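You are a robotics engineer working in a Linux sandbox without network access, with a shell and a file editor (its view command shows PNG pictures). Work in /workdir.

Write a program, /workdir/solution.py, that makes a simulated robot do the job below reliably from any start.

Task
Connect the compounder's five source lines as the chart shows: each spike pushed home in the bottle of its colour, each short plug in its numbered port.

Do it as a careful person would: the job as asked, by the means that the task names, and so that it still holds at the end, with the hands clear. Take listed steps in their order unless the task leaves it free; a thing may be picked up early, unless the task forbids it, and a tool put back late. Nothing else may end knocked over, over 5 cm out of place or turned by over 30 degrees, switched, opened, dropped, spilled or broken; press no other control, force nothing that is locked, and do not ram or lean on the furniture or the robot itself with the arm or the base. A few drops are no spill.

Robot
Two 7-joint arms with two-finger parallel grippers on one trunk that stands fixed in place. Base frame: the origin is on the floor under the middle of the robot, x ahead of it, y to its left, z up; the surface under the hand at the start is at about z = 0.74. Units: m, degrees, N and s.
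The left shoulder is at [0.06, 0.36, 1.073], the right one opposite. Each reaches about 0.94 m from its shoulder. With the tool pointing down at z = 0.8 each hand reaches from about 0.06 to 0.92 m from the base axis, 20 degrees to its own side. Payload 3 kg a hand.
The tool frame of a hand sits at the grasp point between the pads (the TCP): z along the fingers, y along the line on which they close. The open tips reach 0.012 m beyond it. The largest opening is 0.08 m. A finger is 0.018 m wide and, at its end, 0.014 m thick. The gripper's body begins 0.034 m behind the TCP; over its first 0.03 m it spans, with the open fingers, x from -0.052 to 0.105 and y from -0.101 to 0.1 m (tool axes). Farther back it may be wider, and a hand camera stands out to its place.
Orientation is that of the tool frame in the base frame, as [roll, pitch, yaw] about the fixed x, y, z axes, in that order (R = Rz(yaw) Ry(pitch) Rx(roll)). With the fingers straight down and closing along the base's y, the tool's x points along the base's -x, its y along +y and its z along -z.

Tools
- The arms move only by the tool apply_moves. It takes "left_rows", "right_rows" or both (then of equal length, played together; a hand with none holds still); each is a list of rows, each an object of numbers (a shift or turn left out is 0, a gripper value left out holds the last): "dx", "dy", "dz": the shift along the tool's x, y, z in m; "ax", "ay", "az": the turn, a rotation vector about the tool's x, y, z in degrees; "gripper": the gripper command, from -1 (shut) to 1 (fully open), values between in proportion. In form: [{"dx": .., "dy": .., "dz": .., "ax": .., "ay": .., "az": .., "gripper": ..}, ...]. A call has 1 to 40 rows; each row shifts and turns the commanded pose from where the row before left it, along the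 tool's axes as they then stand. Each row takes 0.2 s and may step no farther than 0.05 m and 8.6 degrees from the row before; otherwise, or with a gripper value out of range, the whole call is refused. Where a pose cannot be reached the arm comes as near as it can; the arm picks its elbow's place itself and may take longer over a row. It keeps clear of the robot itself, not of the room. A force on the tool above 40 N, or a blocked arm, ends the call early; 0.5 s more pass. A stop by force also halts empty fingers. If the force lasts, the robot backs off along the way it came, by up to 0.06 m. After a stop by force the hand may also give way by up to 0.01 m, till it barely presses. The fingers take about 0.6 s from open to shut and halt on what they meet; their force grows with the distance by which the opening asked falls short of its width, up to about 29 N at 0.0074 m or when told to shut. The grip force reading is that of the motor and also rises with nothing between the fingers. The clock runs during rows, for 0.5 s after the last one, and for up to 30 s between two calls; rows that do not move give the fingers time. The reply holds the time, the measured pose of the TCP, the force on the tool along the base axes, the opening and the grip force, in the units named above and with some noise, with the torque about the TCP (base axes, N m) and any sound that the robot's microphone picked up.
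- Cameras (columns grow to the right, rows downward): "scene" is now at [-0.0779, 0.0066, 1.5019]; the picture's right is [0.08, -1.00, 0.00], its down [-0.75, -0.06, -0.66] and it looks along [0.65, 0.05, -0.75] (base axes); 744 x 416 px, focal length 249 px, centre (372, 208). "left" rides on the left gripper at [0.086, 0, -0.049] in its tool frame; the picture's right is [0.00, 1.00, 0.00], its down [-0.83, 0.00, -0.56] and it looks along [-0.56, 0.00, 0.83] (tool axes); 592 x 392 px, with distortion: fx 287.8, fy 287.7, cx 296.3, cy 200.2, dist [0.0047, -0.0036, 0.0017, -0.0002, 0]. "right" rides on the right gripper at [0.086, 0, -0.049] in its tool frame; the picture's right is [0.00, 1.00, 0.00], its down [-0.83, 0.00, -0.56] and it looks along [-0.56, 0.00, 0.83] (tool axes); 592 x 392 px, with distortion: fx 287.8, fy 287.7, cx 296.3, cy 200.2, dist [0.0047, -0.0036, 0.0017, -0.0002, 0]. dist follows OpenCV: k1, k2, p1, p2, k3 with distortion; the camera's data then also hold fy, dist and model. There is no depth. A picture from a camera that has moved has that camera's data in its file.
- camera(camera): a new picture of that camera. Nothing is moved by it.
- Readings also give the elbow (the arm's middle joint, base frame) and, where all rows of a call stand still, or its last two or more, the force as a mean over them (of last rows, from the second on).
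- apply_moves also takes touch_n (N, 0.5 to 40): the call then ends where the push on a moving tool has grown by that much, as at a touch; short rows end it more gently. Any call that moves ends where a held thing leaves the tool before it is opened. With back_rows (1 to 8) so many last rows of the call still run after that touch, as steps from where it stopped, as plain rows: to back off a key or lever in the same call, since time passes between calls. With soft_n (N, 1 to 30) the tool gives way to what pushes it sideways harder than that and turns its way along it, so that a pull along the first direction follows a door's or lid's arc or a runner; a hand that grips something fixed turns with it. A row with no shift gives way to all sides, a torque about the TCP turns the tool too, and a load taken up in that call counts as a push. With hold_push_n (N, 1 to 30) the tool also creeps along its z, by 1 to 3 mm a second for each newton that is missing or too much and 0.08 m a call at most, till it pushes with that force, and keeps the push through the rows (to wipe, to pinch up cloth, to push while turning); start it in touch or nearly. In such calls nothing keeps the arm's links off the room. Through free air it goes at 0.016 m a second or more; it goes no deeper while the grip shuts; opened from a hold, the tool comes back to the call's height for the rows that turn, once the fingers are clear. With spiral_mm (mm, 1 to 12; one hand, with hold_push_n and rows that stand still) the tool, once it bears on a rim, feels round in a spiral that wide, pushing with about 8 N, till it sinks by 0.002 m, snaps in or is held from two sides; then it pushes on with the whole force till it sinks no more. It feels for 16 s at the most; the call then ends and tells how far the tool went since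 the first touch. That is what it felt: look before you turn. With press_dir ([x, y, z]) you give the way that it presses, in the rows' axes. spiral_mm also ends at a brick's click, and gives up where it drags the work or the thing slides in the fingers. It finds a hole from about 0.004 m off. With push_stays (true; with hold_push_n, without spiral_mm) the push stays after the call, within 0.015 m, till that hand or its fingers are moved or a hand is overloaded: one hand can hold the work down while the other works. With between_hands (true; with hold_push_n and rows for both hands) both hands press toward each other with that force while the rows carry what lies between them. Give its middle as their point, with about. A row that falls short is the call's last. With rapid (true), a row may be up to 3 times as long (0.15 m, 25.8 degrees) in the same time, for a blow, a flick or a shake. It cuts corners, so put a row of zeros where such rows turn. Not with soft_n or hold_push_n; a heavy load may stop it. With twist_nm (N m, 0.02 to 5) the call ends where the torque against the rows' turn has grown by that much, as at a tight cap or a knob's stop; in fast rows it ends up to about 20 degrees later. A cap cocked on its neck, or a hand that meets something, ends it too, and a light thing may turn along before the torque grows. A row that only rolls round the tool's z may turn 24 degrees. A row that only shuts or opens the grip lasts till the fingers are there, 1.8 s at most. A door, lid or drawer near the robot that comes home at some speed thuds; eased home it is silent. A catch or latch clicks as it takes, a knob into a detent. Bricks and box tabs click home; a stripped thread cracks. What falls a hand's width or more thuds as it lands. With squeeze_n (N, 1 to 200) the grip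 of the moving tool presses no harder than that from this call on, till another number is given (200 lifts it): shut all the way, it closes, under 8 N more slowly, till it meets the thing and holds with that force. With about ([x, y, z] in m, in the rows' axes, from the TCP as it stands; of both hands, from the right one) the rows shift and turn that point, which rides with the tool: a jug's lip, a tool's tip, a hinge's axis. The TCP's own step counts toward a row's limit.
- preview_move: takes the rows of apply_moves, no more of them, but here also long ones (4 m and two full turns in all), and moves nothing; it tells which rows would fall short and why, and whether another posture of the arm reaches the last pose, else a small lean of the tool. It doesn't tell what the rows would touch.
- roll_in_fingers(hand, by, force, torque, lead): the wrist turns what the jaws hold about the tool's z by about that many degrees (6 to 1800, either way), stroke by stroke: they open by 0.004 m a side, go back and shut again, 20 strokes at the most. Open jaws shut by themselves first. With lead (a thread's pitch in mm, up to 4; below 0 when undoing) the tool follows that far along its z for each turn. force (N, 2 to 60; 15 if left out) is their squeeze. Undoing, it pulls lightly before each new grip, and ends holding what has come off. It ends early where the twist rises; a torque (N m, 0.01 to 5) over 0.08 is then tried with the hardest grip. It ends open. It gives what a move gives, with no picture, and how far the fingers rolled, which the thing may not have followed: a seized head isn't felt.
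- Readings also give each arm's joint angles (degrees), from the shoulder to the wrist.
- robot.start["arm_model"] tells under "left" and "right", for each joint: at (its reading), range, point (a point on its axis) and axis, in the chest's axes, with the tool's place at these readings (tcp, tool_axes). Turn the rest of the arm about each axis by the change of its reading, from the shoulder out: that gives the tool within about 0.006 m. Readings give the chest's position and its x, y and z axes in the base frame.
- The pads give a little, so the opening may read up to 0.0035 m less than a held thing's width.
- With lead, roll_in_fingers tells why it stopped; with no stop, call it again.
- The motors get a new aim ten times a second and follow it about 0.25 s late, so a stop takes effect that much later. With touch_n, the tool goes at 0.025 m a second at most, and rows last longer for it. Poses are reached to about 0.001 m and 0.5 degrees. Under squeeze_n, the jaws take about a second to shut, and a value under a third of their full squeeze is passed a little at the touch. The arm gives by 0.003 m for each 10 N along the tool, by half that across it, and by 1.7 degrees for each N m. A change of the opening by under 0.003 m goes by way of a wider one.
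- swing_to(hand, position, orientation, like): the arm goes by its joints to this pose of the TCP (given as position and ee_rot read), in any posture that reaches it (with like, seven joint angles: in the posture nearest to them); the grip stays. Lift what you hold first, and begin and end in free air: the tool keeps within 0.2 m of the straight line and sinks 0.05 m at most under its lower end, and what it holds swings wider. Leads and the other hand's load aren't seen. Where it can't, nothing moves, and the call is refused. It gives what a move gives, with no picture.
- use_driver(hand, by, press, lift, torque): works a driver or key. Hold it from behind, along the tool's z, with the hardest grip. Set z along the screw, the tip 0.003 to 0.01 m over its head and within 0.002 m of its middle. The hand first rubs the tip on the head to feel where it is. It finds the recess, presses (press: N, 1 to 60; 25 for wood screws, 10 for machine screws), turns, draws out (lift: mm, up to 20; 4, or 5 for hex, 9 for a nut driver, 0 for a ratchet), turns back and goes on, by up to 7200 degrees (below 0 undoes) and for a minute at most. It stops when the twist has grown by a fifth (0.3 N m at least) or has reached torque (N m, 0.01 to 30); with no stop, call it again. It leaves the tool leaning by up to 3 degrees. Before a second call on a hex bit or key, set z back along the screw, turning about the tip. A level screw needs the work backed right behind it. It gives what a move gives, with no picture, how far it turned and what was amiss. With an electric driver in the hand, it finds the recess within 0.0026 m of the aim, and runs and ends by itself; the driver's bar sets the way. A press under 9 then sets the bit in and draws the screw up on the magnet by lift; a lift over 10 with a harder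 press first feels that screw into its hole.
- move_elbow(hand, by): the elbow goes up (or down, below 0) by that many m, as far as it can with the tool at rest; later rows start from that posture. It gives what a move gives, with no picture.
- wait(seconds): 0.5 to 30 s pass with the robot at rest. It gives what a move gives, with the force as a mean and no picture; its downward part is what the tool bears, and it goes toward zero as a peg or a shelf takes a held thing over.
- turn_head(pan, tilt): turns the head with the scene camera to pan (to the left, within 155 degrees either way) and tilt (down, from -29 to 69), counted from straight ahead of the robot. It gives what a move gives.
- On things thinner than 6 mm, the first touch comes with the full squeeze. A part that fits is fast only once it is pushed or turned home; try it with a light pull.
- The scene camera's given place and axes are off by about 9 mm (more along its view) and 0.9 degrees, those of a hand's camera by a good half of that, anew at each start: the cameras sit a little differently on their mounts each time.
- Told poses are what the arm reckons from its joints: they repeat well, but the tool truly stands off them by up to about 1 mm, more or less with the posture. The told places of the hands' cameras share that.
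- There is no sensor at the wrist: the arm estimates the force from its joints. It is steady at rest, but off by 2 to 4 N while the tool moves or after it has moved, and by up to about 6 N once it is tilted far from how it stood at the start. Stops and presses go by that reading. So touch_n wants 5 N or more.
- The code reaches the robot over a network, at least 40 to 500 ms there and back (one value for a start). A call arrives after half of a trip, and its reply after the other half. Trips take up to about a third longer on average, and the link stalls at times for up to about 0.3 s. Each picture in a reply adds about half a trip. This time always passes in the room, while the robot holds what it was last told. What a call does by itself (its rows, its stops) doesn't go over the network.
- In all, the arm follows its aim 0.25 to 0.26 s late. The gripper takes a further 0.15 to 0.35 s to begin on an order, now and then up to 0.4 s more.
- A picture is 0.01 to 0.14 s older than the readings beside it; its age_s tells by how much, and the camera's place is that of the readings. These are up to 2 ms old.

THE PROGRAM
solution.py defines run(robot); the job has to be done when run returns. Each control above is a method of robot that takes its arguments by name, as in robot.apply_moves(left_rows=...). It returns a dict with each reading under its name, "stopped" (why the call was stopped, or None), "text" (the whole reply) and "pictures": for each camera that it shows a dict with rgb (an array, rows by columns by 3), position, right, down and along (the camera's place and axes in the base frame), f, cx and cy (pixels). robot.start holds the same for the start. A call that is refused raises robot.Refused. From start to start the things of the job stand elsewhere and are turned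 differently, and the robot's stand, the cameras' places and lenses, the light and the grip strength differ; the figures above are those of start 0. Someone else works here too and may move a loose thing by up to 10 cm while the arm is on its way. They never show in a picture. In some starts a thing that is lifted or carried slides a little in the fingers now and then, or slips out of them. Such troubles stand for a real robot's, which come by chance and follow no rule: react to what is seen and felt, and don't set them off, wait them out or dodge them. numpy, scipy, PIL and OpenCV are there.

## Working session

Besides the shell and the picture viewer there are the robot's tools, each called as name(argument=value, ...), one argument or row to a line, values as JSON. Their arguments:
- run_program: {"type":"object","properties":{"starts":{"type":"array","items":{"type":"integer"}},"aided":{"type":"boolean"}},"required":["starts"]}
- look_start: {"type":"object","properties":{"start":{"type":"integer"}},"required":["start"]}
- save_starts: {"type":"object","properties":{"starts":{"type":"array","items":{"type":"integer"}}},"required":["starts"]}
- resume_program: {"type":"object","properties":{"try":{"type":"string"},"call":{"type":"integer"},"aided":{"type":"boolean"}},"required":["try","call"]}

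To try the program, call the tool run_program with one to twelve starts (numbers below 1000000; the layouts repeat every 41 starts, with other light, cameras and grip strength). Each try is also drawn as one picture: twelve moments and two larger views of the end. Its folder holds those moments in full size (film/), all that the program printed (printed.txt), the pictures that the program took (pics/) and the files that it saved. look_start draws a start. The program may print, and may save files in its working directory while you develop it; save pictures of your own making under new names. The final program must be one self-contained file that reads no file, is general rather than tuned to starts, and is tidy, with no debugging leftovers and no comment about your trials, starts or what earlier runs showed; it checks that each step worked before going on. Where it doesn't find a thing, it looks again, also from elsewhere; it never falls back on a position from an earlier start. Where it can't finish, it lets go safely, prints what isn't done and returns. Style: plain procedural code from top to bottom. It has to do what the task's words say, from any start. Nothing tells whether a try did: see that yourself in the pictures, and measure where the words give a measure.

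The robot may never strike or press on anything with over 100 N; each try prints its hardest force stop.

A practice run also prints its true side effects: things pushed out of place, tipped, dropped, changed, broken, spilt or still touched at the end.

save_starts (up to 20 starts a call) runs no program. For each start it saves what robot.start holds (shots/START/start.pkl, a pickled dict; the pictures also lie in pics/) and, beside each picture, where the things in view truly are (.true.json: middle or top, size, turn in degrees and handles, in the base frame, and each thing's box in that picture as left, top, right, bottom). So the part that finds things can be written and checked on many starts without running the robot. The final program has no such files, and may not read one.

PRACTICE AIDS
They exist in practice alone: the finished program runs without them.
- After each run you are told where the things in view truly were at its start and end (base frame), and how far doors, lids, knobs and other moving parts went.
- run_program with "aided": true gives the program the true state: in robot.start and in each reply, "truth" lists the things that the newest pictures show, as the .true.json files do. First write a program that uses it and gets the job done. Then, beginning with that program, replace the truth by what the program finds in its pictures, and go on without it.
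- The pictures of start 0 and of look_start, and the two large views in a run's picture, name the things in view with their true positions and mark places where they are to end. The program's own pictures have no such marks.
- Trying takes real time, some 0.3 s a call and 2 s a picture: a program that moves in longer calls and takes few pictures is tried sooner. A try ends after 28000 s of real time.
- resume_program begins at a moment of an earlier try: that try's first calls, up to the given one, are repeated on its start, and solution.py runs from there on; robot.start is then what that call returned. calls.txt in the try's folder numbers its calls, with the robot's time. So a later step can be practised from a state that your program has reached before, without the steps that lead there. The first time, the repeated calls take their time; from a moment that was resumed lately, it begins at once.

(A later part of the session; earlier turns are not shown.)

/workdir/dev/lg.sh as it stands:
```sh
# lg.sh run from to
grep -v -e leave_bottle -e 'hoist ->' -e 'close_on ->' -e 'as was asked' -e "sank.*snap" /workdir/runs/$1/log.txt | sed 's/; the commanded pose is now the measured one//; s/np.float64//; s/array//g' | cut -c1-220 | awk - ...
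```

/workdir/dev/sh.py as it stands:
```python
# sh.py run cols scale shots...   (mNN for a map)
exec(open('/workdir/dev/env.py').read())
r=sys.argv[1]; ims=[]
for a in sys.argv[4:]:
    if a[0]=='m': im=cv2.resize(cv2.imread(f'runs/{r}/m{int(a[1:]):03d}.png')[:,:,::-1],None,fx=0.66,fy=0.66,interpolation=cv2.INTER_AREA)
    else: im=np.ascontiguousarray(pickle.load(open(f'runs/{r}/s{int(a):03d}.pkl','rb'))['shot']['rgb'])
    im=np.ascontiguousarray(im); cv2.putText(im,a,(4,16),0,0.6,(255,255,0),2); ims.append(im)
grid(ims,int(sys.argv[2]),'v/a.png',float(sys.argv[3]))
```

run_program(
  starts=[41,48,52,53,54,55,56,59,43,46,60,57],
  aided=true,
)

```text
start 41: the program ran to its end; ended at 739 s after 356 calls; force stops 0; side effects: none; picture: runs/033_start41/film.png
truly, at the start (base frame, m): red source line middle [0.536, -0.242, 0.743]; red line spike middle [0.664, -0.271, 0.747], turned -113.0 degrees; red line plug middle [0.645, -0.311, 0.746], turned -113.0 degrees; yellow source line middle [0.496, 0.404, 0.743]; yellow line spike middle [0.624, 0.374, 0.747], turned -113.0 degrees; yellow line plug middle [0.605, 0.335, 0.746], turned -113.0 degrees; blue source line middle [0.648, -0.331, 0.743]; blue line spike middle [0.78, -0.323, 0.747], turned -118.0 degrees; blue line plug middle [0.757, -0.361, 0.746], turned -118.0 degrees; green source line middle [0.635, -0.211, 0.743]; green line spike middle [0.745, -0.178, 0.747], turned -61.0 degrees; green line plug middle [0.764, -0.218, 0.746], turned -61.0 degrees; purple source line middle [0.614, 0.255, 0.743]; purple line spike middle [0.742, 0.286, 0.747], turned -86.0 degrees; purple line plug middle [0.743, 0.242, 0.746], turned -86.0 degrees; potassium bottle middle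 [0.688, 0.152, 0.814], turned -80.0 degrees
truly, at the end (base frame, m): red source line middle [0.598, 0.114, 0.834]; red line spike middle [0.688, 0.152, 0.872], turned -79.0 degrees; red line plug middle [0.578, 0.016, 0.772], turned -80.0 degrees; yellow source line middle [0.625, 0.067, 0.835]; yellow line spike middle [0.698, 0.096, 0.872], turned 100.0 degrees; yellow line plug middle [0.557, 0.128, 0.772], turned -79.0 degrees; blue source line middle [0.631, -0.011, 0.834]; blue line spike middle [0.709, 0.04, 0.872], turned -80.0 degrees; blue line plug middle [0.599, -0.096, 0.772], turned -80.0 degrees; green source line middle [0.607, -0.006, 0.848]; green line spike middle [0.719, -0.016, 0.872], turned -79.0 degrees; green line plug middle [0.568, 0.072, 0.771], turned 100.0 degrees; purple source line middle [0.635, -0.017, 0.839]; purple line spike middle [0.729, -0.072, 0.872], turned -78.0 degrees; purple line plug middle [0.588, -0.04, 0.771], turned 100.0 degrees; pump drive middle [0.415, -0.84, 0.811], turned -90.0 degrees

start 48: the program ran to its end; ended at 1064 s after 506 calls; force stops 1, the hardest at 40 N; side effects: none; picture: runs/033_start48/film.png
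truly, at the start (base frame, m): red source line middle [0.538, -0.347, 0.743]; red line spike middle [0.648, -0.275, 0.747], turned -67.0 degrees; red line plug middle [0.663, -0.317, 0.746], turned -67.0 degrees; yellow source line middle [0.735, 0.354, 0.743]; yellow line spike middle [0.851, 0.292, 0.747], turned -128.0 degrees; yellow line plug middle [0.822, 0.259, 0.746], turned -128.0 degrees; blue source line middle [0.504, -0.423, 0.743]; blue line spike middle [0.625, -0.373, 0.747], turned -77.0 degrees; blue line plug middle [0.633, -0.417, 0.746], turned -77.0 degrees; green source line middle [0.624, -0.189, 0.743]; green line spike middle [0.755, -0.175, 0.747], turned -94.0 degrees; green line plug middle [0.75, -0.218, 0.746], turned -94.0 degrees; purple source line middle [0.643, 0.202, 0.743]; purple line spike middle [0.744, 0.286, 0.747], turned -60.0 degrees; purple line plug middle [0.763, 0.247, 0.746], turned -60.0 degrees; phosphate bottle middle [0.717, -0.098, 0.814], turned -92.0 degrees
truly, at the end (base frame, m): red source line middle [0.621, 0.104, 0.845]; red line spike middle [0.725, 0.129, 0.872], turned 90.0 degrees; red line plug middle [0.589, 0.021, 0.772], turned -92.0 degrees; yellow source line middle [0.663, 0.114, 0.832]; yellow line spike middle [0.723, 0.073, 0.872], turned -153.0 degrees; yellow line plug middle [0.593, 0.135, 0.772], turned 88.0 degrees; blue source line middle [0.628, -0.078, 0.866]; blue line spike middle [0.721, 0.016, 0.872], turned 87.0 degrees; blue line plug middle [0.584, -0.093, 0.772], turned -92.0 degrees; green source line middle [0.649, 0.01, 0.836]; green line spike middle [0.72, -0.041, 0.872], turned 105.0 degrees; green line plug middle [0.591, 0.078, 0.772], turned -92.0 degrees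; purple source line middle [0.627, -0.115, 0.844]; purple line spike middle [0.718, -0.098, 0.872], turned 87.0 degrees; purple line plug middle [0.587, -0.036, 0.772], turned -91.0 degrees; pump drive middle [0.415, -0.84, 0.811], turned -90.0 degrees

start 52: the program ran to its end; ended at 964 s after 441 calls; force stops 0; side effects: tc knob tipped; picture: runs/033_start52/film.png
truly, at the start (base frame, m): red source line middle [0.622, -0.382, 0.744]; red line spike middle [0.73, -0.303, 0.747], turned -64.0 degrees; red line plug middle [0.744, -0.345, 0.747], turned -62.0 degrees; yellow source line middle [0.628, 0.389, 0.743]; yellow line spike middle [0.755, 0.35, 0.747], turned -120.0 degrees; yellow line plug middle [0.731, 0.313, 0.746], turned -120.0 degrees; blue source line middle [0.736, -0.389, 0.743]; blue line spike middle [0.859, -0.347, 0.747], turned -81.0 degrees; blue line plug middle [0.865, -0.391, 0.746], turned -81.0 degrees; green source line middle [0.56, -0.236, 0.743]; green line spike middle [0.688, -0.206, 0.747], turned -87.0 degrees; green line plug middle [0.688, -0.25, 0.746], turned -87.0 degrees; purple source line middle [0.582, 0.188, 0.743]; purple line spike middle [0.712, 0.206, 0.747], turned -92.0 degrees; purple line plug middle [0.708, 0.162, 0.746], turned -92.0 degrees; potassium bottle middle [0.764, 0.098, 0.814], turned -86.0 degrees
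truly, at the end (base frame, m): red source line middle [0.704, -0.011, 0.846]; red line spike middle [0.764, 0.098, 0.872], turned -87.0 degrees; red line plug middle [0.639, -0.025, 0.771], turned 94.0 degrees; yellow source line middle [0.687, 0.016, 0.828]; yellow line spike middle [0.768, 0.041, 0.872], turned 93.0 degrees; yellow line plug middle [0.631, 0.089, 0.771], turned 93.0 degrees; blue source line middle [0.71, -0.117, 0.847]; blue line spike middle [0.772, -0.016, 0.872], turned 93.0 degrees; blue line plug middle [0.647, -0.138, 0.772], turned -86.0 degrees; green source line middle [0.661, -0.048, 0.843]; green line spike middle [0.776, -0.072, 0.872], turned -86.0 degrees; green line plug middle [0.635, 0.032, 0.771], turned 94.0 degrees; purple source line middle [0.7, -0.089, 0.843]; purple line spike middle [0.779, -0.13, 0.872], turned -92.0 degrees; purple line plug middle [0.643, -0.082, 0.771], turned 94.0 degrees; pump rotor middle [0.455, -0.742, 0.759], turned -70.0 degrees
Setback: the yellow line cannot be taken where it lies.
Setback: the yellow line cannot be taken where it lies.
Setback: the yellow line cannot be taken where it lies.
Setback: the yellow line cannot be taken where it lies.

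start 53: the program ran to its end; ended at 1044 s after 431 calls; force stops 2, the hardest at 40 N; side effects: none; picture: runs/033_start53/film.png
truly, at the start (base frame, m): red source line middle [0.724, -0.259, 0.744]; red line spike middle [0.846, -0.217, 0.747], turned -81.0 degrees; red line plug middle [0.851, -0.261, 0.746], turned -81.0 degrees; yellow source line middle [0.623, 0.379, 0.743]; yellow line spike middle [0.741, 0.435, 0.747], turned -73.0 degrees; yellow line plug middle [0.752, 0.393, 0.746], turned -73.0 degrees; blue source line middle [0.645, -0.247, 0.743]; blue line spike middle [0.775, -0.23, 0.747], turned -92.0 degrees; blue line plug middle [0.771, -0.273, 0.746], turned -92.0 degrees; green source line middle [0.557, -0.165, 0.743]; green line spike middle [0.67, -0.097, 0.747], turned -69.0 degrees; green line plug middle [0.684, -0.139, 0.746], turned -69.0 degrees; purple source line middle [0.617, 0.302, 0.743]; purple line spike middle [0.747, 0.326, 0.747], turned -91.0 degrees; purple line plug middle [0.744, 0.282, 0.746], turned -91.0 degrees; potassium bottle middle [0.726, 0.21, 0.814], turned -89.0 degrees
truly, at the end (base frame, m): red source line middle [0.634, 0.195, 0.826]; red line spike middle [0.725, 0.21, 0.872], turned -158.0 degrees; red line plug middle [0.596, 0.093, 0.771], turned -89.0 degrees; yellow source line middle [0.634, 0.241, 0.86]; yellow line spike middle [0.727, 0.153, 0.872], turned 95.0 degrees; yellow line plug middle [0.593, 0.207, 0.771], turned -89.0 degrees; blue source line middle [0.657, 0.071, 0.834]; blue line spike middle [0.729, 0.096, 0.872], turned -88.0 degrees; blue line plug middle [0.599, -0.021, 0.772], turned 91.0 degrees; green source line middle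 [0.656, 0.091, 0.838]; green line spike middle [0.73, 0.039, 0.872], turned 91.0 degrees; green line plug middle [0.595, 0.15, 0.771], turned -88.0 degrees; purple source line middle [0.67, 0.045, 0.846]; purple line spike middle [0.732, -0.018, 0.872], turned -179.0 degrees; purple line plug middle [0.597, 0.036, 0.772], turned 91.0 degrees; pump drive middle [0.465, -0.79, 0.811], turned -90.0 degrees

start 54: the program ran to its end; ended at 847 s after 392 calls; force stops 0; side effects: none; picture: runs/033_start54/film.png
truly, at the start (base frame, m): red source line middle [0.67, -0.361, 0.743]; red line spike middle [0.782, -0.292, 0.747], turned -68.0 degrees; red line plug middle [0.796, -0.334, 0.746], turned -68.0 degrees; yellow source line middle [0.59, 0.381, 0.743]; yellow line spike middle [0.717, 0.347, 0.747], turned -115.0 degrees; yellow line plug middle [0.696, 0.308, 0.746], turned -115.0 degrees; blue source line middle [0.562, -0.429, 0.744]; blue line spike middle [0.669, -0.357, 0.748], turned -67.0 degrees; blue line plug middle [0.688, -0.397, 0.746], turned -66.0 degrees; green source line middle [0.542, -0.21, 0.743]; green line spike middle [0.657, -0.148, 0.747], turned -72.0 degrees; green line plug middle [0.669, -0.191, 0.746], turned -72.0 degrees; purple source line middle [0.601, 0.243, 0.743]; purple line spike middle [0.731, 0.261, 0.747], turned -92.0 degrees; purple line plug middle [0.727, 0.217, 0.746], turned -92.0 degrees; potassium bottle middle [0.713, 0.156, 0.814], turned -88.0 degrees
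truly, at the end (base frame, m): red source line middle [0.633, 0.138, 0.827]; red line spike middle [0.713, 0.156, 0.872], turned -85.0 degrees; red line plug middle [0.584, 0.037, 0.771], turned -88.0 degrees; yellow source line middle [0.632, 0.075, 0.835]; yellow line spike middle [0.715, 0.099, 0.872], turned 93.0 degrees; blue source line middle [0.655, -0.065, 0.843]; blue line spike middle [0.717, 0.042, 0.872], turned -88.0 degrees; blue line plug middle [0.588, -0.077, 0.771], turned 92.0 degrees; green source line middle [0.613, 0.01, 0.83]; green line spike middle [0.719, -0.015, 0.872], turned -78.0 degrees; green line plug middle [0.582, 0.094, 0.771], turned 92.0 degrees; purple source line middle [0.634, -0.056, 0.834]; purple line spike middle [0.721, -0.072, 0.872], turned 94.0 degrees; purple line plug middle [0.586, -0.02, 0.772], turned -88.0 degrees; pump drive middle [0.415, -0.84, 0.811], turned -90.0 degrees; pump rotor middle [0.455, -0.692, 0.759], turned -70.0 degrees

start 55: the program ran to its end; ended at 1837 s after 861 calls; force stops 0; side effects: none; picture: runs/033_start55/film.png
truly, at the start (base frame, m): red source line middle [0.676, -0.325, 0.743]; red line spike middle [0.801, -0.364, 0.747], turned -117.0 degrees; red line plug middle [0.779, -0.402, 0.746], turned -117.0 degrees; yellow source line middle [0.559, 0.218, 0.743]; yellow line spike middle [0.666, 0.295, 0.747], turned -64.0 degrees; yellow line plug middle [0.683, 0.254, 0.746], turned -64.0 degrees; blue source line middle [0.534, -0.496, 0.743]; blue line spike middle [0.657, -0.45, 0.747], turned -79.0 degrees; blue line plug middle [0.662, -0.494, 0.746], turned -79.0 degrees; green source line middle [0.522, -0.279, 0.743]; green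 line spike middle [0.654, -0.271, 0.747], turned -97.0 degrees; green line plug middle [0.645, -0.315, 0.747], turned -95.0 degrees; purple source line middle [0.58, 0.136, 0.743]; purple line spike middle [0.705, 0.177, 0.747], turned -82.0 degrees; purple line plug middle [0.708, 0.133, 0.746], turned -82.0 degrees; potassium bottle middle [0.736, 0.062, 0.814], turned -88.0 degrees
truly, at the end (base frame, m): red source line middle [0.641, 0.027, 0.848]; red line spike middle [0.736, 0.062, 0.872], turned 126.0 degrees; red line plug middle [0.607, -0.056, 0.771], turned -88.0 degrees; yellow source line middle [0.663, -0.017, 0.794]; yellow line plug middle [0.603, 0.057, 0.772], turned -88.0 degrees; blue source line middle [0.628, -0.116, 0.868]; blue line spike middle [0.739, -0.052, 0.872], turned 61.0 degrees; blue line plug middle [0.611, -0.171, 0.771], turned -88.0 degrees; green source line middle [0.648, -0.107, 0.83]; green line spike middle [0.742, -0.109, 0.872], turned 27.0 degrees; green line plug middle [0.605, 0.0, 0.772], turned 93.0 degrees; purple source line middle [0.665, -0.169, 0.83]; purple line spike middle [0.744, -0.166, 0.872], turned 153.0 degrees; purple line plug middle [0.609, -0.114, 0.771], turned 93.0 degrees; pump rotor middle [0.455, -0.792, 0.759], turned -70.0 degrees; rotor disc middle [0.435, -0.702, 0.744], turned -80.0 degrees
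Setback: a finger came down on something beside the blue cable.
Setback: the yellow line cannot be taken where it lies.
Setback: the yellow line cannot be taken where it lies.
Setback: the yellow line cannot be taken where it lies.
Setback: the yellow line cannot be taken where it lies.
Setback: the yellow line cannot be taken where it lies.
Setback: the yellow line cannot be taken where it lies.
Setback: the yellow line cannot be taken where it lies.
Setback: the yellow line cannot be taken where it lies.
Setback: the yellow line cannot be taken where it lies.
Setback: the yellow line cannot be taken where it lies.
Setback: the yellow line cannot be taken where it lies.
Setback: the yellow line cannot be taken where it lies.
Setback: the yellow line cannot be taken where it lies.
Setback: the yellow line cannot be taken where it lies.
Setback: the yellow line cannot be taken where it lies.
Setback: the yellow line cannot be taken where it lies.
Setback: the yellow line cannot be taken where it lies.
Setback: the yellow line cannot be taken where it lies.
Setback: the yellow line cannot be taken where it lies.
Setback: the yellow line cannot be taken where it lies.
Not done: the yellow spike is not seated.
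Not done: the yellow spike is not seated.

start 56: the program ran to its end; ended at 1126 s after 557 calls; force stops 0; side effects: none; picture: runs/033_start56/film.png
truly, at the start (base frame, m): red source line middle [0.544, -0.341, 0.743]; red line spike middle [0.636, -0.248, 0.747], turned -55.0 degrees; red line plug middle [0.66, -0.285, 0.746], turned -55.0 degrees; yellow source line middle [0.615, 0.291, 0.743]; yellow line spike middle [0.728, 0.359, 0.747], turned -69.0 degrees; yellow line plug middle [0.741, 0.317, 0.746], turned -69.0 degrees; blue source line middle [0.498, -0.445, 0.743]; blue line spike middle [0.591, -0.352, 0.747], turned -55.0 degrees; blue line plug middle [0.614, -0.389, 0.746], turned -55.0 degrees; green source line middle [0.539, -0.196, 0.743]; green line spike middle [0.661, -0.146, 0.747], turned -77.0 degrees; green line plug middle [0.668, -0.189, 0.746], turned -77.0 degrees; purple source line middle [0.746, 0.122, 0.764]; purple line spike middle [0.807, 0.234, 0.747], turned -59.0 degrees; purple line plug middle [0.828, 0.195, 0.746], turned -59.0 degrees; potassium bottle middle [0.691, 0.159, 0.814], turned -90.0 degrees
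truly, at the end (base frame, m): red source line middle [0.59, 0.126, 0.844]; red line spike middle [0.691, 0.159, 0.872], turned 110.0 degrees; red line plug middle [0.559, 0.044, 0.771], turned -90.0 degrees; yellow source line middle [0.603, 0.192, 0.862]; yellow line spike middle [0.691, 0.102, 0.872], turned 91.0 degrees; yellow line plug middle [0.558, 0.158, 0.772], turned -91.0 degrees; blue source line middle [0.61, 0.028, 0.833]; blue line spike middle [0.691, 0.045, 0.872], turned -105.0 degrees; blue line plug middle [0.56, -0.07, 0.771], turned -91.0 degrees; green source line middle [0.604, 0.034, 0.84]; green line spike middle [0.692, -0.012, 0.872], turned -107.0 degrees; green line plug middle [0.558, 0.101, 0.771], turned -90.0 degrees; purple line spike middle [0.807, 0.234, 0.747], turned -59.0 degrees; pump drive middle [0.415, -0.84, 0.811], turned -90.0 degrees; pump rotor middle [0.455, -0.692, 0.759], turned -70.0 degrees; pump roller middle [0.365, -0.7, 0.75], turned 90.0 degrees
Setback: the purple line cannot be taken where it lies.
Setback: the purple line cannot be taken where it lies.
Setback: the purple line cannot be taken where it lies.
Setback: the purple line cannot be taken where it lies.
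Setback: the purple line cannot be taken where it lies.
Setback: the purple line cannot be taken where it lies.
Setback: the purple line cannot be taken where it lies.
Setback: the purple line cannot be taken where it lies.
Setback: the purple line cannot be taken where it lies.
Setback: the purple line cannot be taken where it lies.
Setback: the purple line cannot be taken where it lies.
Setback: the purple line cannot be taken where it lies.
Setback: the purple line cannot be taken where it lies.
Setback: the purple line cannot be taken where it lies.
Setback: the purple line cannot be taken where it lies.
Setback: the purple line cannot be taken where it lies.
Setback: the purple line cannot be taken where it lies.
Setback: the purple line cannot be taken where it lies.
Setback: the purple line cannot be taken where it lies.
Setback: the purple line cannot be taken where it lies.
Setback: the purple line cannot be taken where it lies.
Not done: the purple plug is not seated.
Not done: the purple spike is not seated.

start 59: the program ran to its end; ended at 826 s after 339 calls; force stops 1, the hardest at 40 N; side effects: none; picture: runs/033_start59/film.png
truly, at the start (base frame, m): red source line middle [0.71, -0.127, 0.743]; red line spike middle [0.812, -0.041, 0.747], turned -83.0 degrees; red line plug middle [0.815, -0.085, 0.746], turned -83.0 degrees; yellow source line middle [0.582, 0.432, 0.743]; yellow line spike middle [0.72, 0.452, 0.747], turned -88.0 degrees; yellow line plug middle [0.7, 0.41, 0.746], turned -82.0 degrees; blue source line middle [0.626, -0.254, 0.743]; blue line spike middle [0.756, -0.248, 0.747], turned -97.0 degrees; blue line plug middle [0.749, -0.291, 0.746], turned -97.0 degrees; green source line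 middle [0.603, -0.16, 0.743]; green line spike middle [0.715, -0.091, 0.747], turned -68.0 degrees; green line plug middle [0.729, -0.133, 0.746], turned -68.0 degrees; purple source line middle [0.64, 0.34, 0.743]; purple line spike middle [0.769, 0.367, 0.747], turned -83.0 degrees; purple line plug middle [0.766, 0.322, 0.746], turned -88.0 degrees; phosphate bottle middle [0.685, 0.008, 0.814], turned -100.0 degrees
truly, at the end (base frame, m): red source line middle [0.641, 0.199, 0.832]; red line spike middle [0.725, 0.233, 0.872], turned -92.0 degrees; red line plug middle [0.574, 0.144, 0.771], turned 80.0 degrees; yellow source line middle [0.642, 0.279, 0.862]; yellow line spike middle [0.715, 0.176, 0.872], turned 90.0 degrees; yellow line plug middle [0.595, 0.256, 0.772], turned -100.0 degrees; blue source line middle [0.619, 0.083, 0.846]; blue line spike middle [0.705, 0.12, 0.872], turned 86.0 degrees; blue line plug middle [0.554, 0.032, 0.771], turned -100.0 degrees; green source line middle [0.633, 0.127, 0.838]; green line spike middle [0.695, 0.064, 0.872], turned 87.0 degrees; green line plug middle [0.584, 0.2, 0.772], turned -100.0 degrees; purple source line middle [0.59, 0.002, 0.835]; purple line spike middle [0.685, 0.008, 0.872], turned 80.0 degrees; purple line plug middle [0.564, 0.088, 0.771], turned -100.0 degrees; pump drive middle [0.415, -0.74, 0.811], turned -90.0 degrees

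start 43: the program ran to its end; ended at 808 s after 382 calls; force stops 0; side effects: none; picture: runs/033_start43/film.png
truly, at the start (base frame, m): red source line middle [0.776, -0.177, 0.743]; red line spike middle [0.906, -0.156, 0.747], turned -91.0 degrees; red line plug middle [0.903, -0.2, 0.746], turned -91.0 degrees; yellow source line middle [0.63, 0.45, 0.744]; yellow line spike middle [0.756, 0.493, 0.747], turned -79.0 degrees; yellow line plug middle [0.755, 0.46, 0.746], turned -76.0 degrees; blue source line middle [0.736, -0.353, 0.743]; blue line spike middle [0.844, -0.279, 0.747], turned -65.0 degrees; blue line plug middle [0.86, -0.32, 0.746], turned -65.0 degrees; green source line middle [0.626, -0.128, 0.743]; green line spike middle [0.745, -0.071, 0.747], turned -74.0 degrees; green line plug middle [0.754, -0.114, 0.746], turned -74.0 degrees; purple source line middle [0.671, 0.385, 0.744]; purple line spike middle [0.799, 0.372, 0.747], turned -105.0 degrees; purple line plug middle [0.789, 0.329, 0.746], turned -105.0 degrees; potassium bottle middle [0.776, 0.247, 0.814], turned -88.0 degrees
truly, at the end (base frame, m): red source line middle [0.679, 0.214, 0.852]; red line spike middle [0.776, 0.247, 0.872], turned 101.0 degrees; red line plug middle [0.647, 0.129, 0.772], turned -89.0 degrees; yellow source line middle [0.713, 0.272, 0.835]; yellow line spike middle [0.777, 0.19, 0.872], turned 94.0 degrees; blue source line middle [0.685, 0.098, 0.841]; blue line spike middle [0.779, 0.133, 0.872], turned 93.0 degrees; blue line plug middle [0.649, 0.015, 0.771], turned -87.0 degrees; green source line middle [0.699, 0.096, 0.832]; green line spike middle [0.781, 0.076, 0.872], turned 75.0 degrees; green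 line plug middle [0.645, 0.185, 0.772], turned -86.0 degrees; purple source line middle [0.715, 0.102, 0.838]; purple line spike middle [0.783, 0.019, 0.872], turned 94.0 degrees; purple line plug middle [0.649, 0.072, 0.771], turned -89.0 degrees; pump drive middle [0.515, -0.74, 0.811], turned -90.0 degrees; rotor guard middle [0.388, -0.745, 0.745], turned -93.0 degrees

start 46: the program ran to its end; ended at 767 s after 341 calls; force stops 0; side effects: none; picture: runs/033_start46/film.png
truly, at the start (base frame, m): red source line middle [0.524, -0.431, 0.743]; red line spike middle [0.629, -0.353, 0.747], turned -63.0 degrees; red line plug middle [0.647, -0.394, 0.746], turned -63.0 degrees; yellow source line middle [0.535, 0.192, 0.743]; yellow line spike middle [0.629, 0.284, 0.747], turned -56.0 degrees; yellow line plug middle [0.652, 0.246, 0.746], turned -56.0 degrees; blue source line middle [0.649, -0.454, 0.743]; blue line spike middle [0.761, -0.385, 0.747], turned -68.0 degrees; blue line plug middle [0.775, -0.427, 0.746], turned -68.0 degrees; green source line middle [0.598, -0.288, 0.743]; green line spike middle [0.727, -0.268, 0.747], turned -91.0 degrees; green line plug middle [0.724, -0.312, 0.746], turned -91.0 degrees; purple source line middle [0.596, 0.121, 0.743]; purple line spike middle [0.71, 0.185, 0.747], turned -70.0 degrees; purple line plug middle [0.723, 0.143, 0.746], turned -70.0 degrees; phosphate bottle middle [0.718, -0.191, 0.814], turned -103.0 degrees
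truly, at the end (base frame, m): red source line middle [0.67, 0.036, 0.837]; red line spike middle [0.769, 0.031, 0.872], turned -96.0 degrees; red line plug middle [0.614, -0.051, 0.772], turned -103.0 degrees; yellow source line middle [0.665, -0.021, 0.837]; yellow line spike middle [0.757, -0.024, 0.872], turned 84.0 degrees; yellow line plug middle [0.639, 0.06, 0.772], turned -103.0 degrees; blue source line middle [0.637, -0.155, 0.863]; blue line spike middle [0.744, -0.08, 0.872], turned 77.0 degrees; blue line plug middle [0.589, -0.162, 0.772], turned -102.0 degrees; green source line middle [0.655, -0.077, 0.842]; green line spike middle [0.731, -0.136, 0.872], turned -167.0 degrees; green line plug middle [0.626, 0.005, 0.772], turned -103.0 degrees; purple source line middle [0.663, -0.131, 0.838]; purple line spike middle [0.719, -0.191, 0.872], turned -104.0 degrees; purple line plug middle [0.602, -0.107, 0.771], turned 78.0 degrees; pump rotor middle [0.455, -0.792, 0.759], turned -70.0 degrees

start 60: the program ran to its end; ended at 907 s after 401 calls; force stops 0; side effects: none; picture: runs/033_start60/film.png
truly, at the start (base frame, m): red source line middle [0.725, -0.343, 0.744]; red line spike middle [0.855, -0.321, 0.747], turned -89.0 degrees; red line plug middle [0.851, -0.368, 0.746], turned -92.0 degrees; yellow source line middle [0.704, 0.241, 0.748]; yellow line spike middle [0.82, 0.303, 0.747], turned -78.0 degrees; yellow line plug middle [0.826, 0.26, 0.746], turned -78.0 degrees; blue source line middle [0.627, -0.375, 0.745]; blue line spike middle [0.739, -0.416, 0.749], turned -136.0 degrees; blue line plug middle [0.716, -0.465, 0.748], turned 44.0 degrees; green source line middle [0.664, -0.231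, 0.743]; green line spike middle [0.795, -0.219, 0.747], turned -95.0 degrees; green line plug middle [0.789, -0.262, 0.746], turned -95.0 degrees; purple source line middle [0.619, 0.253, 0.743]; purple line spike middle [0.75, 0.236, 0.747], turned -107.0 degrees; purple line plug middle [0.734, 0.194, 0.746], turned -107.0 degrees; potassium bottle middle [0.767, 0.097, 0.814], turned -95.0 degrees
truly, at the end (base frame, m): red source line middle [0.663, 0.081, 0.83]; red line spike middle [0.768, 0.096, 0.872], turned 78.0 degrees; red line plug middle [0.626, -0.005, 0.771], turned -95.0 degrees; yellow source line middle [0.69, 0.128, 0.867]; yellow line spike middle [0.763, 0.04, 0.872], turned -90.0 degrees; yellow line plug middle [0.635, 0.109, 0.771], turned 85.0 degrees; blue source line middle [0.695, -0.096, 0.854]; blue line spike middle [0.759, -0.017, 0.872], turned 106.0 degrees; blue line plug middle [0.615, -0.119, 0.773], turned 86.0 degrees; green source line middle [0.652, -0.032, 0.832]; green line spike middle [0.752, -0.074, 0.872], turned -107.0 degrees; green line plug middle [0.631, 0.052, 0.771], turned 85.0 degrees; purple source line middle [0.66, -0.144, 0.835]; purple line spike middle [0.741, -0.13, 0.876], turned 54.0 degrees; purple line plug middle [0.621, -0.062, 0.772], turned -95.0 degrees; pump roller middle [0.415, -0.75, 0.75], turned 90.0 degrees
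Not done: the purple spike is not seated.

start 57: the program ran to its end; ended at 2053 s after 898 calls; force stops 2, the hardest at 40 N; side effects: none; picture: runs/033_start57/film.png
truly, at the start (base frame, m): red source line middle [0.751, -0.18, 0.743]; red line spike middle [0.881, -0.159, 0.747], turned -91.0 degrees; red line plug middle [0.878, -0.203, 0.746], turned -91.0 degrees; yellow source line middle [0.596, 0.446, 0.743]; yellow line spike middle [0.727, 0.447, 0.747], turned -100.0 degrees; yellow line plug middle [0.717, 0.404, 0.746], turned -100.0 degrees; blue source line middle [0.643, -0.252, 0.743]; blue line spike middle [0.774, -0.24, 0.747], turned -94.0 degrees; blue line plug middle [0.768, -0.283, 0.746], turned -94.0 degrees; green source line middle [0.732, -0.05, 0.743]; green line spike middle [0.863, -0.078, 0.747], turned -125.0 degrees; green line plug middle [0.836, -0.113, 0.746], turned -125.0 degrees; purple source line middle [0.609, 0.376, 0.743]; purple line spike middle [0.739, 0.358, 0.747], turned -108.0 degrees; purple line plug middle [0.723, 0.316, 0.746], turned -108.0 degrees; potassium bottle middle [0.783, 0.243, 0.814], turned -94.0 degrees
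truly, at the end (base frame, m): red source line middle [0.71, 0.225, 0.835]; red line spike middle [0.783, 0.243, 0.872], turned -83.0 degrees; red line plug middle [0.642, 0.14, 0.772], turned 85.0 degrees; yellow source line middle [0.691, 0.281, 0.866]; yellow line spike middle [0.778, 0.186, 0.872], turned 93.0 degrees; yellow line plug middle [0.651, 0.253, 0.771], turned -95.0 degrees; blue source line middle [0.701, 0.111, 0.834]; blue line spike middle [0.774, 0.129, 0.872], turned -88.0 degrees; blue line plug middle [0.633, 0.026, 0.772], turned 85.0 degrees; green source line middle [0.704, 0.162, 0.854]; green line spike middle [0.77, 0.073, 0.872], turned -94.0 degrees; green line plug middle [0.646, 0.196, 0.772], turned 85.0 degrees; purple source line middle [0.682, 0.004, 0.833]; purple line spike middle [0.765, 0.016, 0.872], turned 89.0 degrees; purple line plug middle [0.638, 0.083, 0.772], turned -94.0 degrees; pump drive middle [0.465, -0.74, 0.811], turned -90.0 degrees
```

```bash
cd /workdir && sh dev/lg.sh 033_start55 0 1100 | cut -c1-200
```

```text
[4]    elbow left [-14.  -4. -30. 118.  -2.  65. -14.] 1
(1) (2) (3) (4) (5) (6) (7) (8) (9) (10) (11) (12) (13) (14) (15) [63] work_on blue plug
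(16) [72]    grasp right [ 0.6547 -0.4949] 10 0.023 err -0.3 0.5 -0 z 0.746 tilt 90
[79]    closed 0.0137 0.7541
[79]    route [ 0.44   -0.3958  1.22  ] 482.0 spike at [ 0.4506 -0.4128]
(17) [97]    depth 7.2 [([-6.8, -0.5,  7.2])] 0.0137
[106]    pushed blue plug [-0.0008 -0.0007 -0.0007] ['heard: snap'] 5
(18) (19) [115]    landed [0.016 0.011] -13 graspable
[115] work_on yellow plug
[115] shift_line yellow plug
[120]    elbow right [-80.  -4.  34. 117.   2.  66. -16.] 1
(20) [130]    grasp left [0.481 0.173] 315 0.022 
[140]    closed 0.0029 0.7535
[140]    cable_route -> (([0.445 , 0.2887, 1.0695]), ([0.3303, 0.0899, 0.77  ]), (-30.0))
(21) [158] work_on yellow plug
(22) [164]    grasp left [0.4709 0.2322] 60 0.023 err -0.6 1.6 0 z 0.746 tilt 90
[171]    closed 0.0137 0.7534
[171]    route [0.3343 0.2356 1.22  ] 272.0 spike at [0.3337 0.2556]
(23) [190]    depth 6.5 [([-7.7,  0.3,  6.2])] 0.0137
[199]    pushed yellow plug [-0.0006 -0.0005 -0.0012] ['heard: snap'] 5
(24) (25) [207]    landed [-0.006 -0.02 ] 3 graspable
[207] work_on green plug
[207] shift_line green plug
(26) [220]    grasp right [ 0.474 -0.297] 0 0.022 
[230]    closed 0.0029 0.7533
[230]    cable_route -> (([ 0.335 , -0.2287,  1.1184]), ([0.4742, 0.0125, 0.77  ]), (330.0))
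[234]    !  ['heard: thud'] [ 0.474  -0.2972  1.1183] [0.1, -0.3, -1.3]
[252]    elbow right [-123.   61.  107.  112.  -57.   93.   25.] 1
(27) (28) [265] work_on red plug
(29) [271]    grasp right [ 0.7721 -0.3978] -28 0.023 err -1.0 0.6 -0 z 0.746 tilt 90
[280]    closed 0.0137 0.7538
[280]    route [ 0.3738 -0.3169  1.22  ] 437.0 spike at [ 0.3692 -0.3364]
(30) [296]    depth 7.5 [([-7.2, -0. ,  7.2])] 0.0137
[305]    pushed red plug [-0.0003 -0.0003 -0.0005] ['heard: snap'] 6
[313]    elbow right [-80.  -3.  34. 117.   2.  66. -17.] 1
(31) (32) [323]    landed [ 0.002 -0.036] 3 graspable
[323] work_on green plug
[323] shift_line green plug
(33) [337]    grasp left [0.3943 0.0065] 240 0.022 
[347]    closed 0.0029 0.7535
[347]    cable_route -> (([0.5077, 0.2864, 1.0937]), ([0.3133, 0.1234, 0.77  ]), (-50.0))
(34) (35) [370] work_on green plug
(36) [375]    grasp left [0.4786 0.2609] 36 0.023 err -0.1 1.2 0 z 0.746 tilt 90
[382]    closed 0.0137 0.7541
[382]    route [0.2878 0.1261 1.22  ] 272.0 spike at [0.2871 0.1461]
(37) [400]    depth 13.8 [([-7.3, -0.1, 13.1])] 0.0119
[409]    pushed green plug [-0.0009 -0.0006 -0.0009] ['heard: snap'] 5
(38) (39) [418]    landed [ 0.013 -0.032] 30 graspable
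[418] work_on purple plug
[418] shift_line purple plug
(40) [423]    grasp left [0.4885 0.1185] 300 0.023 
[434]    closed 0.0029 0.7534
[434]    cable_route -> (([0.5217, 0.2102, 1.0597]), ([0.4836, 0.4265, 0.77  ]), (370.0))
(41) (42) [454] work_on purple plug
[459]    elbow left [-27.   3.  40. 133.  -2.  44. -68.] 2
(43) [464]    grasp left [0.5583 0.2396] -82 0.023 err -0.9 -1.6 0 z 0.747 tilt 91
[471]    closed 0.0137 0.7536
[471]    route [0.2915 0.0122 1.22  ] 272.0 spike at [0.2909 0.0322]
(44) [488]    depth 7.8 [([-8.3, -0.2,  7.6])] 0.0133
[497]    pushed purple plug [-0.0003 -0.0007  0.0001] ['heard: snap'] 6
(45) (46) [506]    landed [ 0.019 -0.01 ] 24 graspable
[506] work_on purple spike
(47) [517] shift_line purple spike
(48) (49) [555]    grasp left [0.322  0.0083] 120 0.022 
[565]    closed 0.0025 0.7533
[565]    cable_route -> (([0.295 , 0.0087, 0.8957]), ([ 0.3228, -0.0396,  0.77  ]), (120.0))
(50) [583] work_on purple spike
(51) [594]    grasp left [0.2747 0.0048] 108 0.025 err 2.7 2.4 -10 z 0.748 tilt 84
[601]    closed 0.0155 0.7536
(52) [611]    housing 0.84 [0. 0.] 0.0
[611]    elbow left [ 80.  28. -33. 104.  10.  46.  46.] 3
(53) [623]    depth 5.5 [([-10.7,  -0.2,   5.4])] 0.0155
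[631]    ! row 3 (left hand): it sank and bears again, or is held from two sides [] [ 0.7357 -0.1661  0.8885] [-1.6, -1.0, 0.6]
[633]    !  ['heard: snap'] [ 0.7381 -0.1665  0.8827] [-5.4, 2.0, 22.7]
[636]    pushed purple spike [-0.0023  0.001   0.0024] ['heard: snap'] 8
(54) [663] work_on green spike
[675]    elbow right [ 19.  19.  47. 118. -18.  50. -47.] 2
(55) [680]    grasp right [0.319  0.1622] 122 0.025 err 1.5 0.3 -0 z 0.747 tilt 90
[686]    closed 0.0155 0.7541
(56) [692]    housing 0.96 [0. 0.] 0.0
(57) [700]    depth 5.0 [([-12. ,   0.6,   6.3])] 0.0155
[712]    pushed green spike [-0.0005 -0.0003  0.0003] ['heard: snap'] 7
(58) [740] work_on yellow spike
[745]    elbow right [ 38.  33.  31.  94. -19.  59. -20.] 2
(59) [749]    grasp right [0.356  0.2515] 94 0.025 err 0.5 0.9 0 z 0.747 tilt 90
[756]    closed 0.0158 0.7542
(60) [761]    housing 0.92 [-0.8 -0. ] 0.0
(61) [769]    depth 7.8 [([-13.3,   0.1,   6. ])] 0.0155
[777]    ! row 3 (right hand): it sank and bears again, or is held from two sides [] [0.7278 0.0054 0.8885] [0.5, -0.6, 3.4]
[783] press_afresh right [0.7293 0.0049 0.885 ]
[807]    pushed yellow spike [-0.0102 -0.0002 -0.0002] [] 33
(62) [834] work_on red spike
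[834] shift_line red spike
[841]    elbow right [-15.  -3. -30. 118.  -2.  65. -14.] 1
(63) [850]    grasp left [ 0.3374 -0.2368] 225 0.022 
[860]    closed 0.0025 0.7534
[860]    cable_route -> (([ 0.3123, -0.2064,  0.9013]), ([ 0.3593, -0.167 ,  0.77  ]), (220.0))
(64) [874] work_on red spike
[881]    elbow left [  36.   17.   32.  117.  -11.   49. -103.] 2
(65) [886]    grasp left [ 0.288 -0.182] -178 0.025 err 0.9 -1.6 -0 z 0.747 tilt 90
[892]    closed 0.0155 0.7544
(66) [900]    housing 0.88 [0. 0.] 0.0
(67) [908]    depth 13.5 [([-12.2,   0. ,  13.7])] 0.0137
[918]    pushed red spike [-0.0014  0.0008  0.0009] ['heard: snap'] 6
(68) [945] work_on blue spike
[945] shift_line blue spike
[953]    elbow left [-14.  -4. -31. 118.  -2.  65. -14.] 1
[958]    elbow right [ -8. -17.  36. 152.  15.  43.  76.] 2
(69) [963]    grasp right [ 0.4215 -0.1868] 315 0.035 
[969]   FAIL in shift_line Setback a finger came down on something beside the blue cable [ 0.4219 -0.1866  0.7558] [ 23.4  21.5   1.4 152.6  -3.3   6.1  72.8] 0.0338
[969]   SETBACK in g ('blue', 'spike')
[969] tidy_up
[972] check_seats
(70) [975]    housing 0.91 [0. 0.] 0.0
[975]    NOT SEEN seated yellow spike
(71) [976]    NOT SEEN seated yellow spike
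(72) [979]    NOT SEEN seated yellow spike
[979] survey_table
(73) (74) (75) (76) [1000] work_on blue spike
(77) [1010]    grasp right [ 0.4566 -0.359 ] -96 0.025 err 1.0 -0.6 -0 z 0.748 tilt 90
[1018]    closed 0.0137 0.7546
(78) [1023]    housing 0.83 [-0.  -0.7] 0.0
(79) [1032]    depth 4.2 [([-12.4,   0.7,   5.6])] 0.0137
[1041]    pushed blue spike [ 0.0001 -0.0003 -0.0003] ['heard: snap'] 5
(80) [1070] work_on yellow spike
[1070] shift_line yellow spike
[1070]   FAIL in shift_line Setback the yellow line cannot be taken where it lies [ 0.4589 -0.2691  1.0532] [ 11.9  -4.4  -1.6 124.    5.1  89.6   8.8] 0.0796
[1070]   SETBACK in g ('yellow', 'spike')
[1070] tidy_up
[1071] check_seats
(81) [1073]    housing 0.90 [0. 0.] 0.0
[1073] survey_table
(82) (83) (84) (85) [1091] work_on yellow spike
[1091] shift_line yellow spike
[1091]   FAIL in shift_line Setback the yellow line cannot be taken where it lies [0.4012 0.1648 1.0527] [  2.2  -9.   20.9 128.8  13.9  87.9  17.9] 0.0796
[1091]   SETBACK in g ('yellow', 'spike')
[1091] tidy_up
[1093] check_seats
(86) [1095]    housing 0.90 [0. 0.] 0.0
[1095] survey_table
(87) 
```

View /workdir/runs/033_start55/film.png

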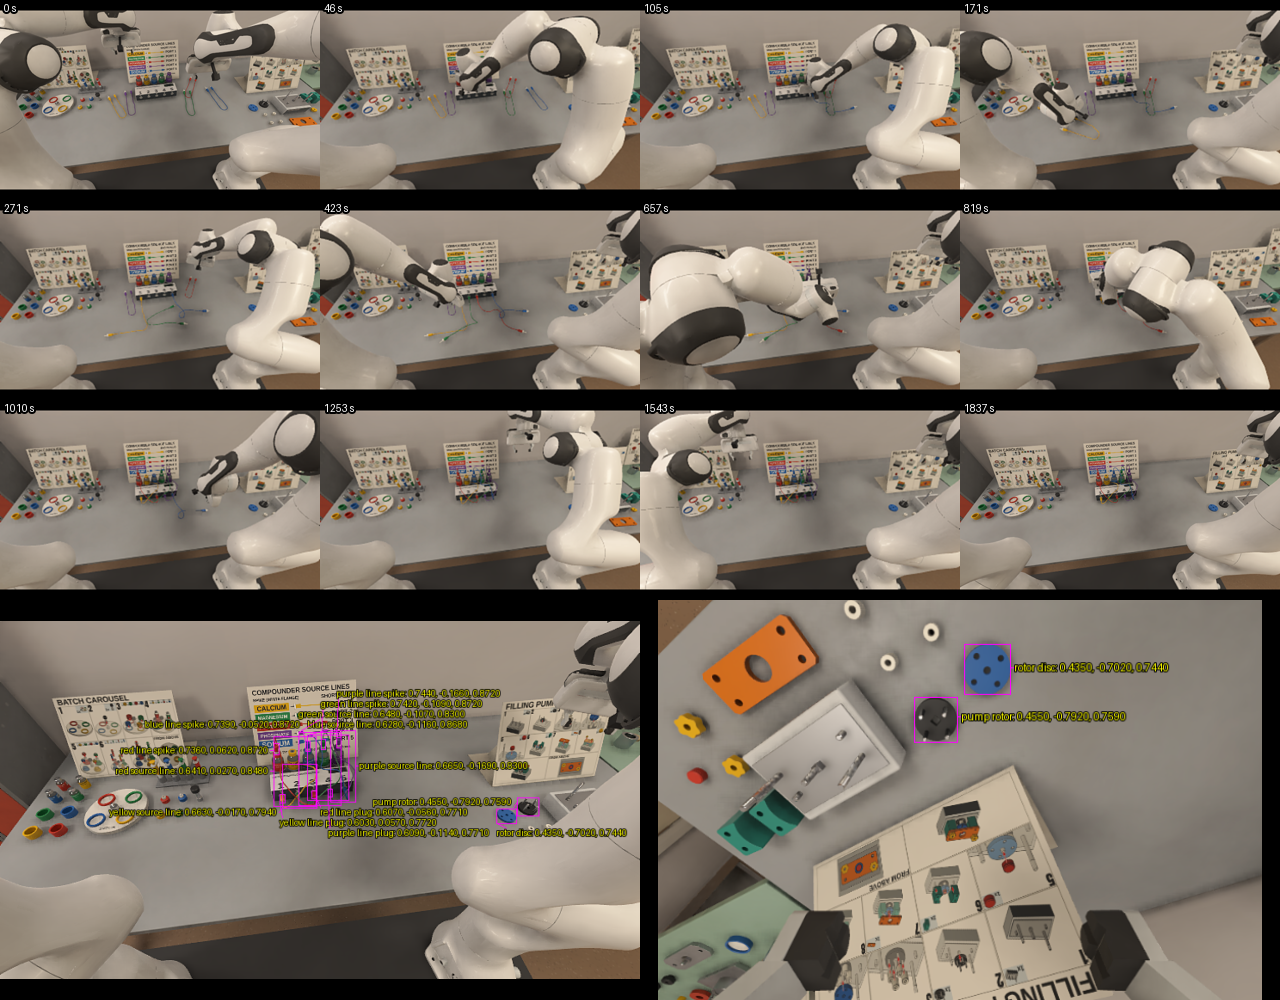

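```bash
cd /workdir && python dev/sh.py 033_start55 2 1 60 61 70 71 72 81 && awk '$0 ~ /7[6-9][0-9]\.|80[0-9]\./' runs/033_start55/calls.txt | cut -c1-330 | head -40
```

```text
320 760.8 s apply_moves
321 761.1 s camera
322 763.2 s swing_to
323 765.1 s swing_to
324 767.1 s swing_to
325 769.2 s apply_moves
326 769.5 s camera
327 771.6 s apply_moves
328 773.4 s apply_moves
329 777.1 s apply_moves
330 779.1 s apply_moves
331 781.0 s apply_moves
332 783.0 s apply_moves
333 785.6 s apply_moves
334 787.0 s apply_moves
335 788.4 s apply_moves
336 789.8 s apply_moves
337 791.4 s apply_moves
338 793.1 s apply_moves
339 794.7 s apply_moves
340 797.3 s apply_moves
341 799.1 s apply_moves
342 800.8 s apply_moves
343 802.4 s apply_moves
344 805.0 s apply_moves
345 806.8 s apply_moves
346 808.1 s apply_moves
347 809.9 s apply_moves
822 1762.1 s apply_moves
823 1762.4 s camera
824 1764.8 s apply_moves
825 1767.0 s apply_moves
826 1767.3 s camera
827 1770.0 s apply_moves
828 1770.3 s camera
829 1773.5 s apply_moves
830 1773.8 s camera
831 1775.3 s apply_moves
832 1778.8 s apply_moves
833 1782.6 s apply_moves
```

View /workdir/v/a.png

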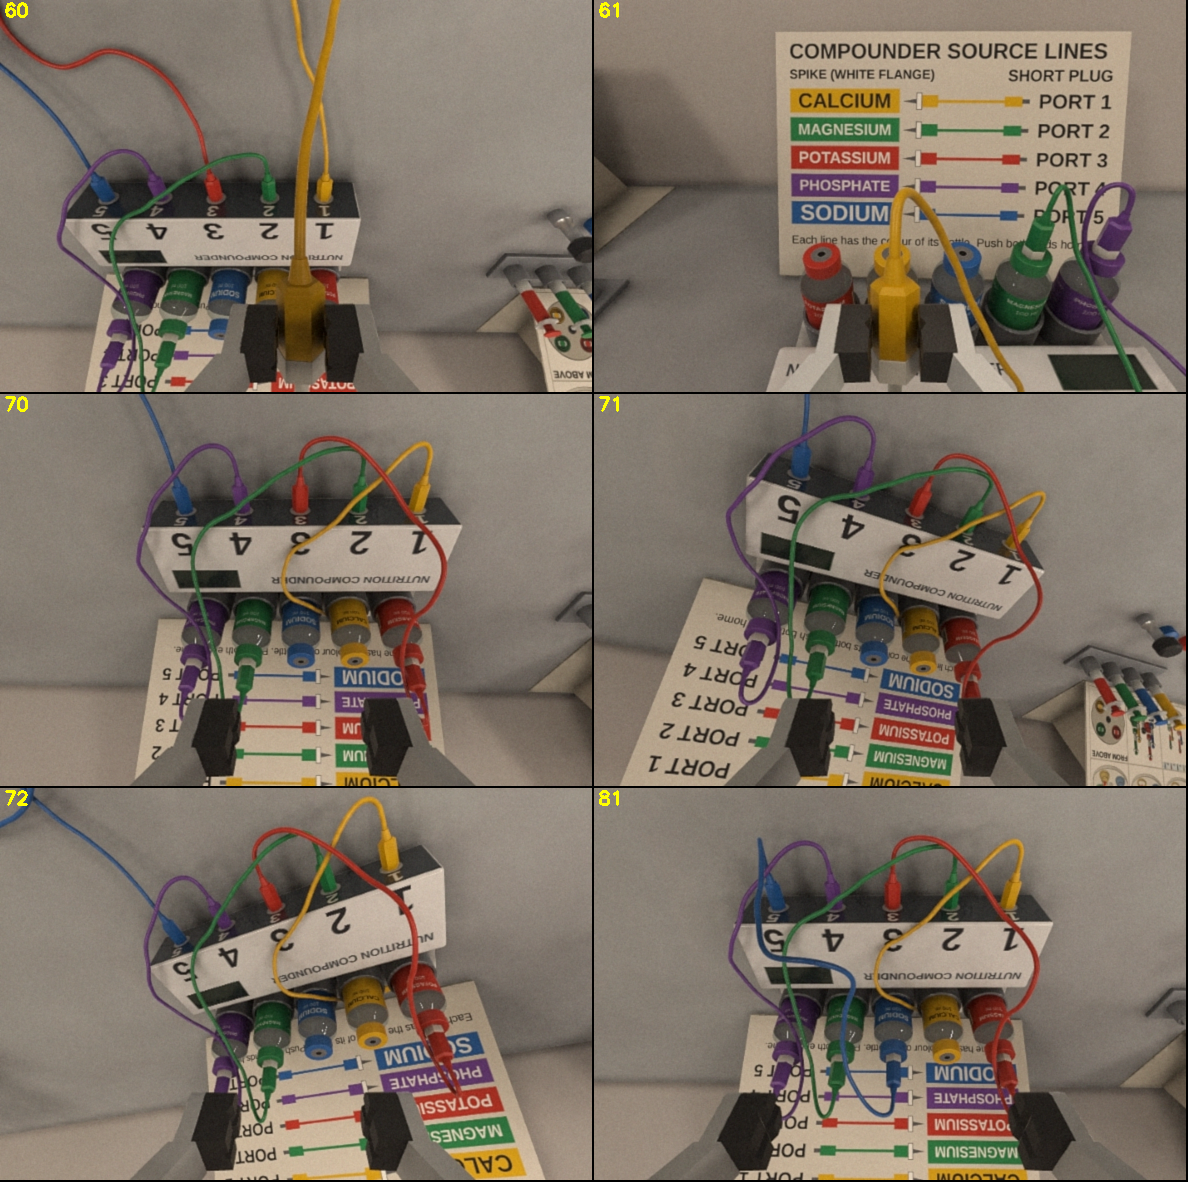

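```bash
cd /workdir && sh dev/lg.sh 033_start60 | grep -A14 "work_on purple spike" | cut -c1-200; grep -h "sank\|press_afresh" runs/03[3]_*/log.txt runs/02[67]_*/log.txt | cut -c1-170
```

```text
(56) [667] work_on purple spike
[672]    elbow right [ 31.  32.  35.  97. -21.  58. -27.] 2
(57) [676]    grasp right [0.3836 0.2265] 100 0.025 err 0.4 0.5 0 z 0.747 tilt 90
[683]    closed 0.0155 0.7544
(58) [688]    housing 0.85 [0.  1.5] -0.5
(59) [696]    depth 0.0 [([-14.1,   0.9,   1.3])] 0.0138
[705]    ! row 3 (right hand): it sank and bears again, or is held from two sides [] [ 0.7492 -0.129   0.8897] [2.1, -5.2, 2.0]
[711] press_afresh right [ 0.7473 -0.1291  0.885 ]
[734]    pushed purple spike [-0.0015 -0.0004  0.0013] [] 33
(60) [761] work_on green spike
[768]    elbow right [  0.  -4. -45. 118.  -4.  66. -12.] 1
[776]    elbow left [ 21.  33.  43.  98. -26.  59. -21.] 2
(61) [780]    grasp left [ 0.411  -0.2008] -96 0.025 err 0.8 -0.1 -0 z 0.747 tilt 90
[787]    closed 0.0154 0.7536
(62) [791]    housing 0.93 [ 1.5 -0. ] -0.5
[859]    ! row 3 (left hand): it sank and bears again, or is held from two sides [] [ 0.7687 -0.0727  0.888 ] [1.5, 0.2, 2.6]
[661] press_afresh left [0.7161 0.2091 0.885 ]
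[718]    ! row 3 (left hand): it sank and bears again, or is held from two sides [] [ 0.7125 -0.0145  0.8858] [-0.6, -2.7, 3.6]
[724] press_afresh left [ 0.7114 -0.0151  0.885 ]
[631]    ! row 3 (left hand): it sank and bears again, or is held from two sides [] [ 0.7357 -0.1661  0.8885] [-1.6, -1.0, 0.6]
[777]    ! row 3 (right hand): it sank and bears again, or is held from two sides [] [0.7278 0.0054 0.8885] [0.5, -0.6, 3.4]
[783] press_afresh right [0.7293 0.0049 0.885 ]
[164]    ! row 3 (right hand): it sank and bears again, or is held from two sides [] [0.624  0.1095 0.7753] [-0.3, -1.8, -0.1]
[705]    ! row 3 (right hand): it sank and bears again, or is held from two sides [] [ 0.7492 -0.129   0.8897] [2.1, -5.2, 2.0]
[711] press_afresh right [ 0.7473 -0.1291  0.885 ]
[556]    ! row 3 (left hand): it sank and bears again, or is held from two sides [] [ 0.586  -0.1041  0.7764] [-1.4, 1.8, 0.6]
[611]    ! row 3 (left hand): it sank and bears again, or is held from two sides [] [ 0.7442 -0.0787  0.8847] [2.1, -2.0, -0.6]
[670]    ! row 3 (left hand): it sank and bears again, or is held from two sides [] [0.7003 0.0972 0.886 ] [0.2, -3.4, 5.7]
[286]    ! row 3 (right hand): it sank and bears again, or is held from two sides [] [0.6041 0.0757 0.7748] [-1.1, -0.8, 0.2]
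[835]    ! row 3 (left hand): it sank and bears again, or is held from two sides [] [0.6821 0.1408 0.8875] [-0.7, 3.0, 2.4]
[942]    ! row 3 (right hand): it sank and bears again, or is held from two sides [] [0.7611 0.0411 0.8897] [0.9, 1.8, -1.2]
```

```bash
cd /workdir && ls runs/033_start60/*.pkl | tail -3; python dev/sh.py 033_start56 2 1 2 3 5 7 13 m15; ls runs/033_start56/film
```

```text
runs/033_start60/s066.pkl
runs/033_start60/s067.pkl
runs/033_start60/s068.pkl
00_0s.png
01_31s.png
02_67s.png
03_129s.png
04_191s.png
05_265s.png
06_370s.png
07_512s.png
08_673s.png
09_829s.png
10_971s.png
11_1126s.png
```

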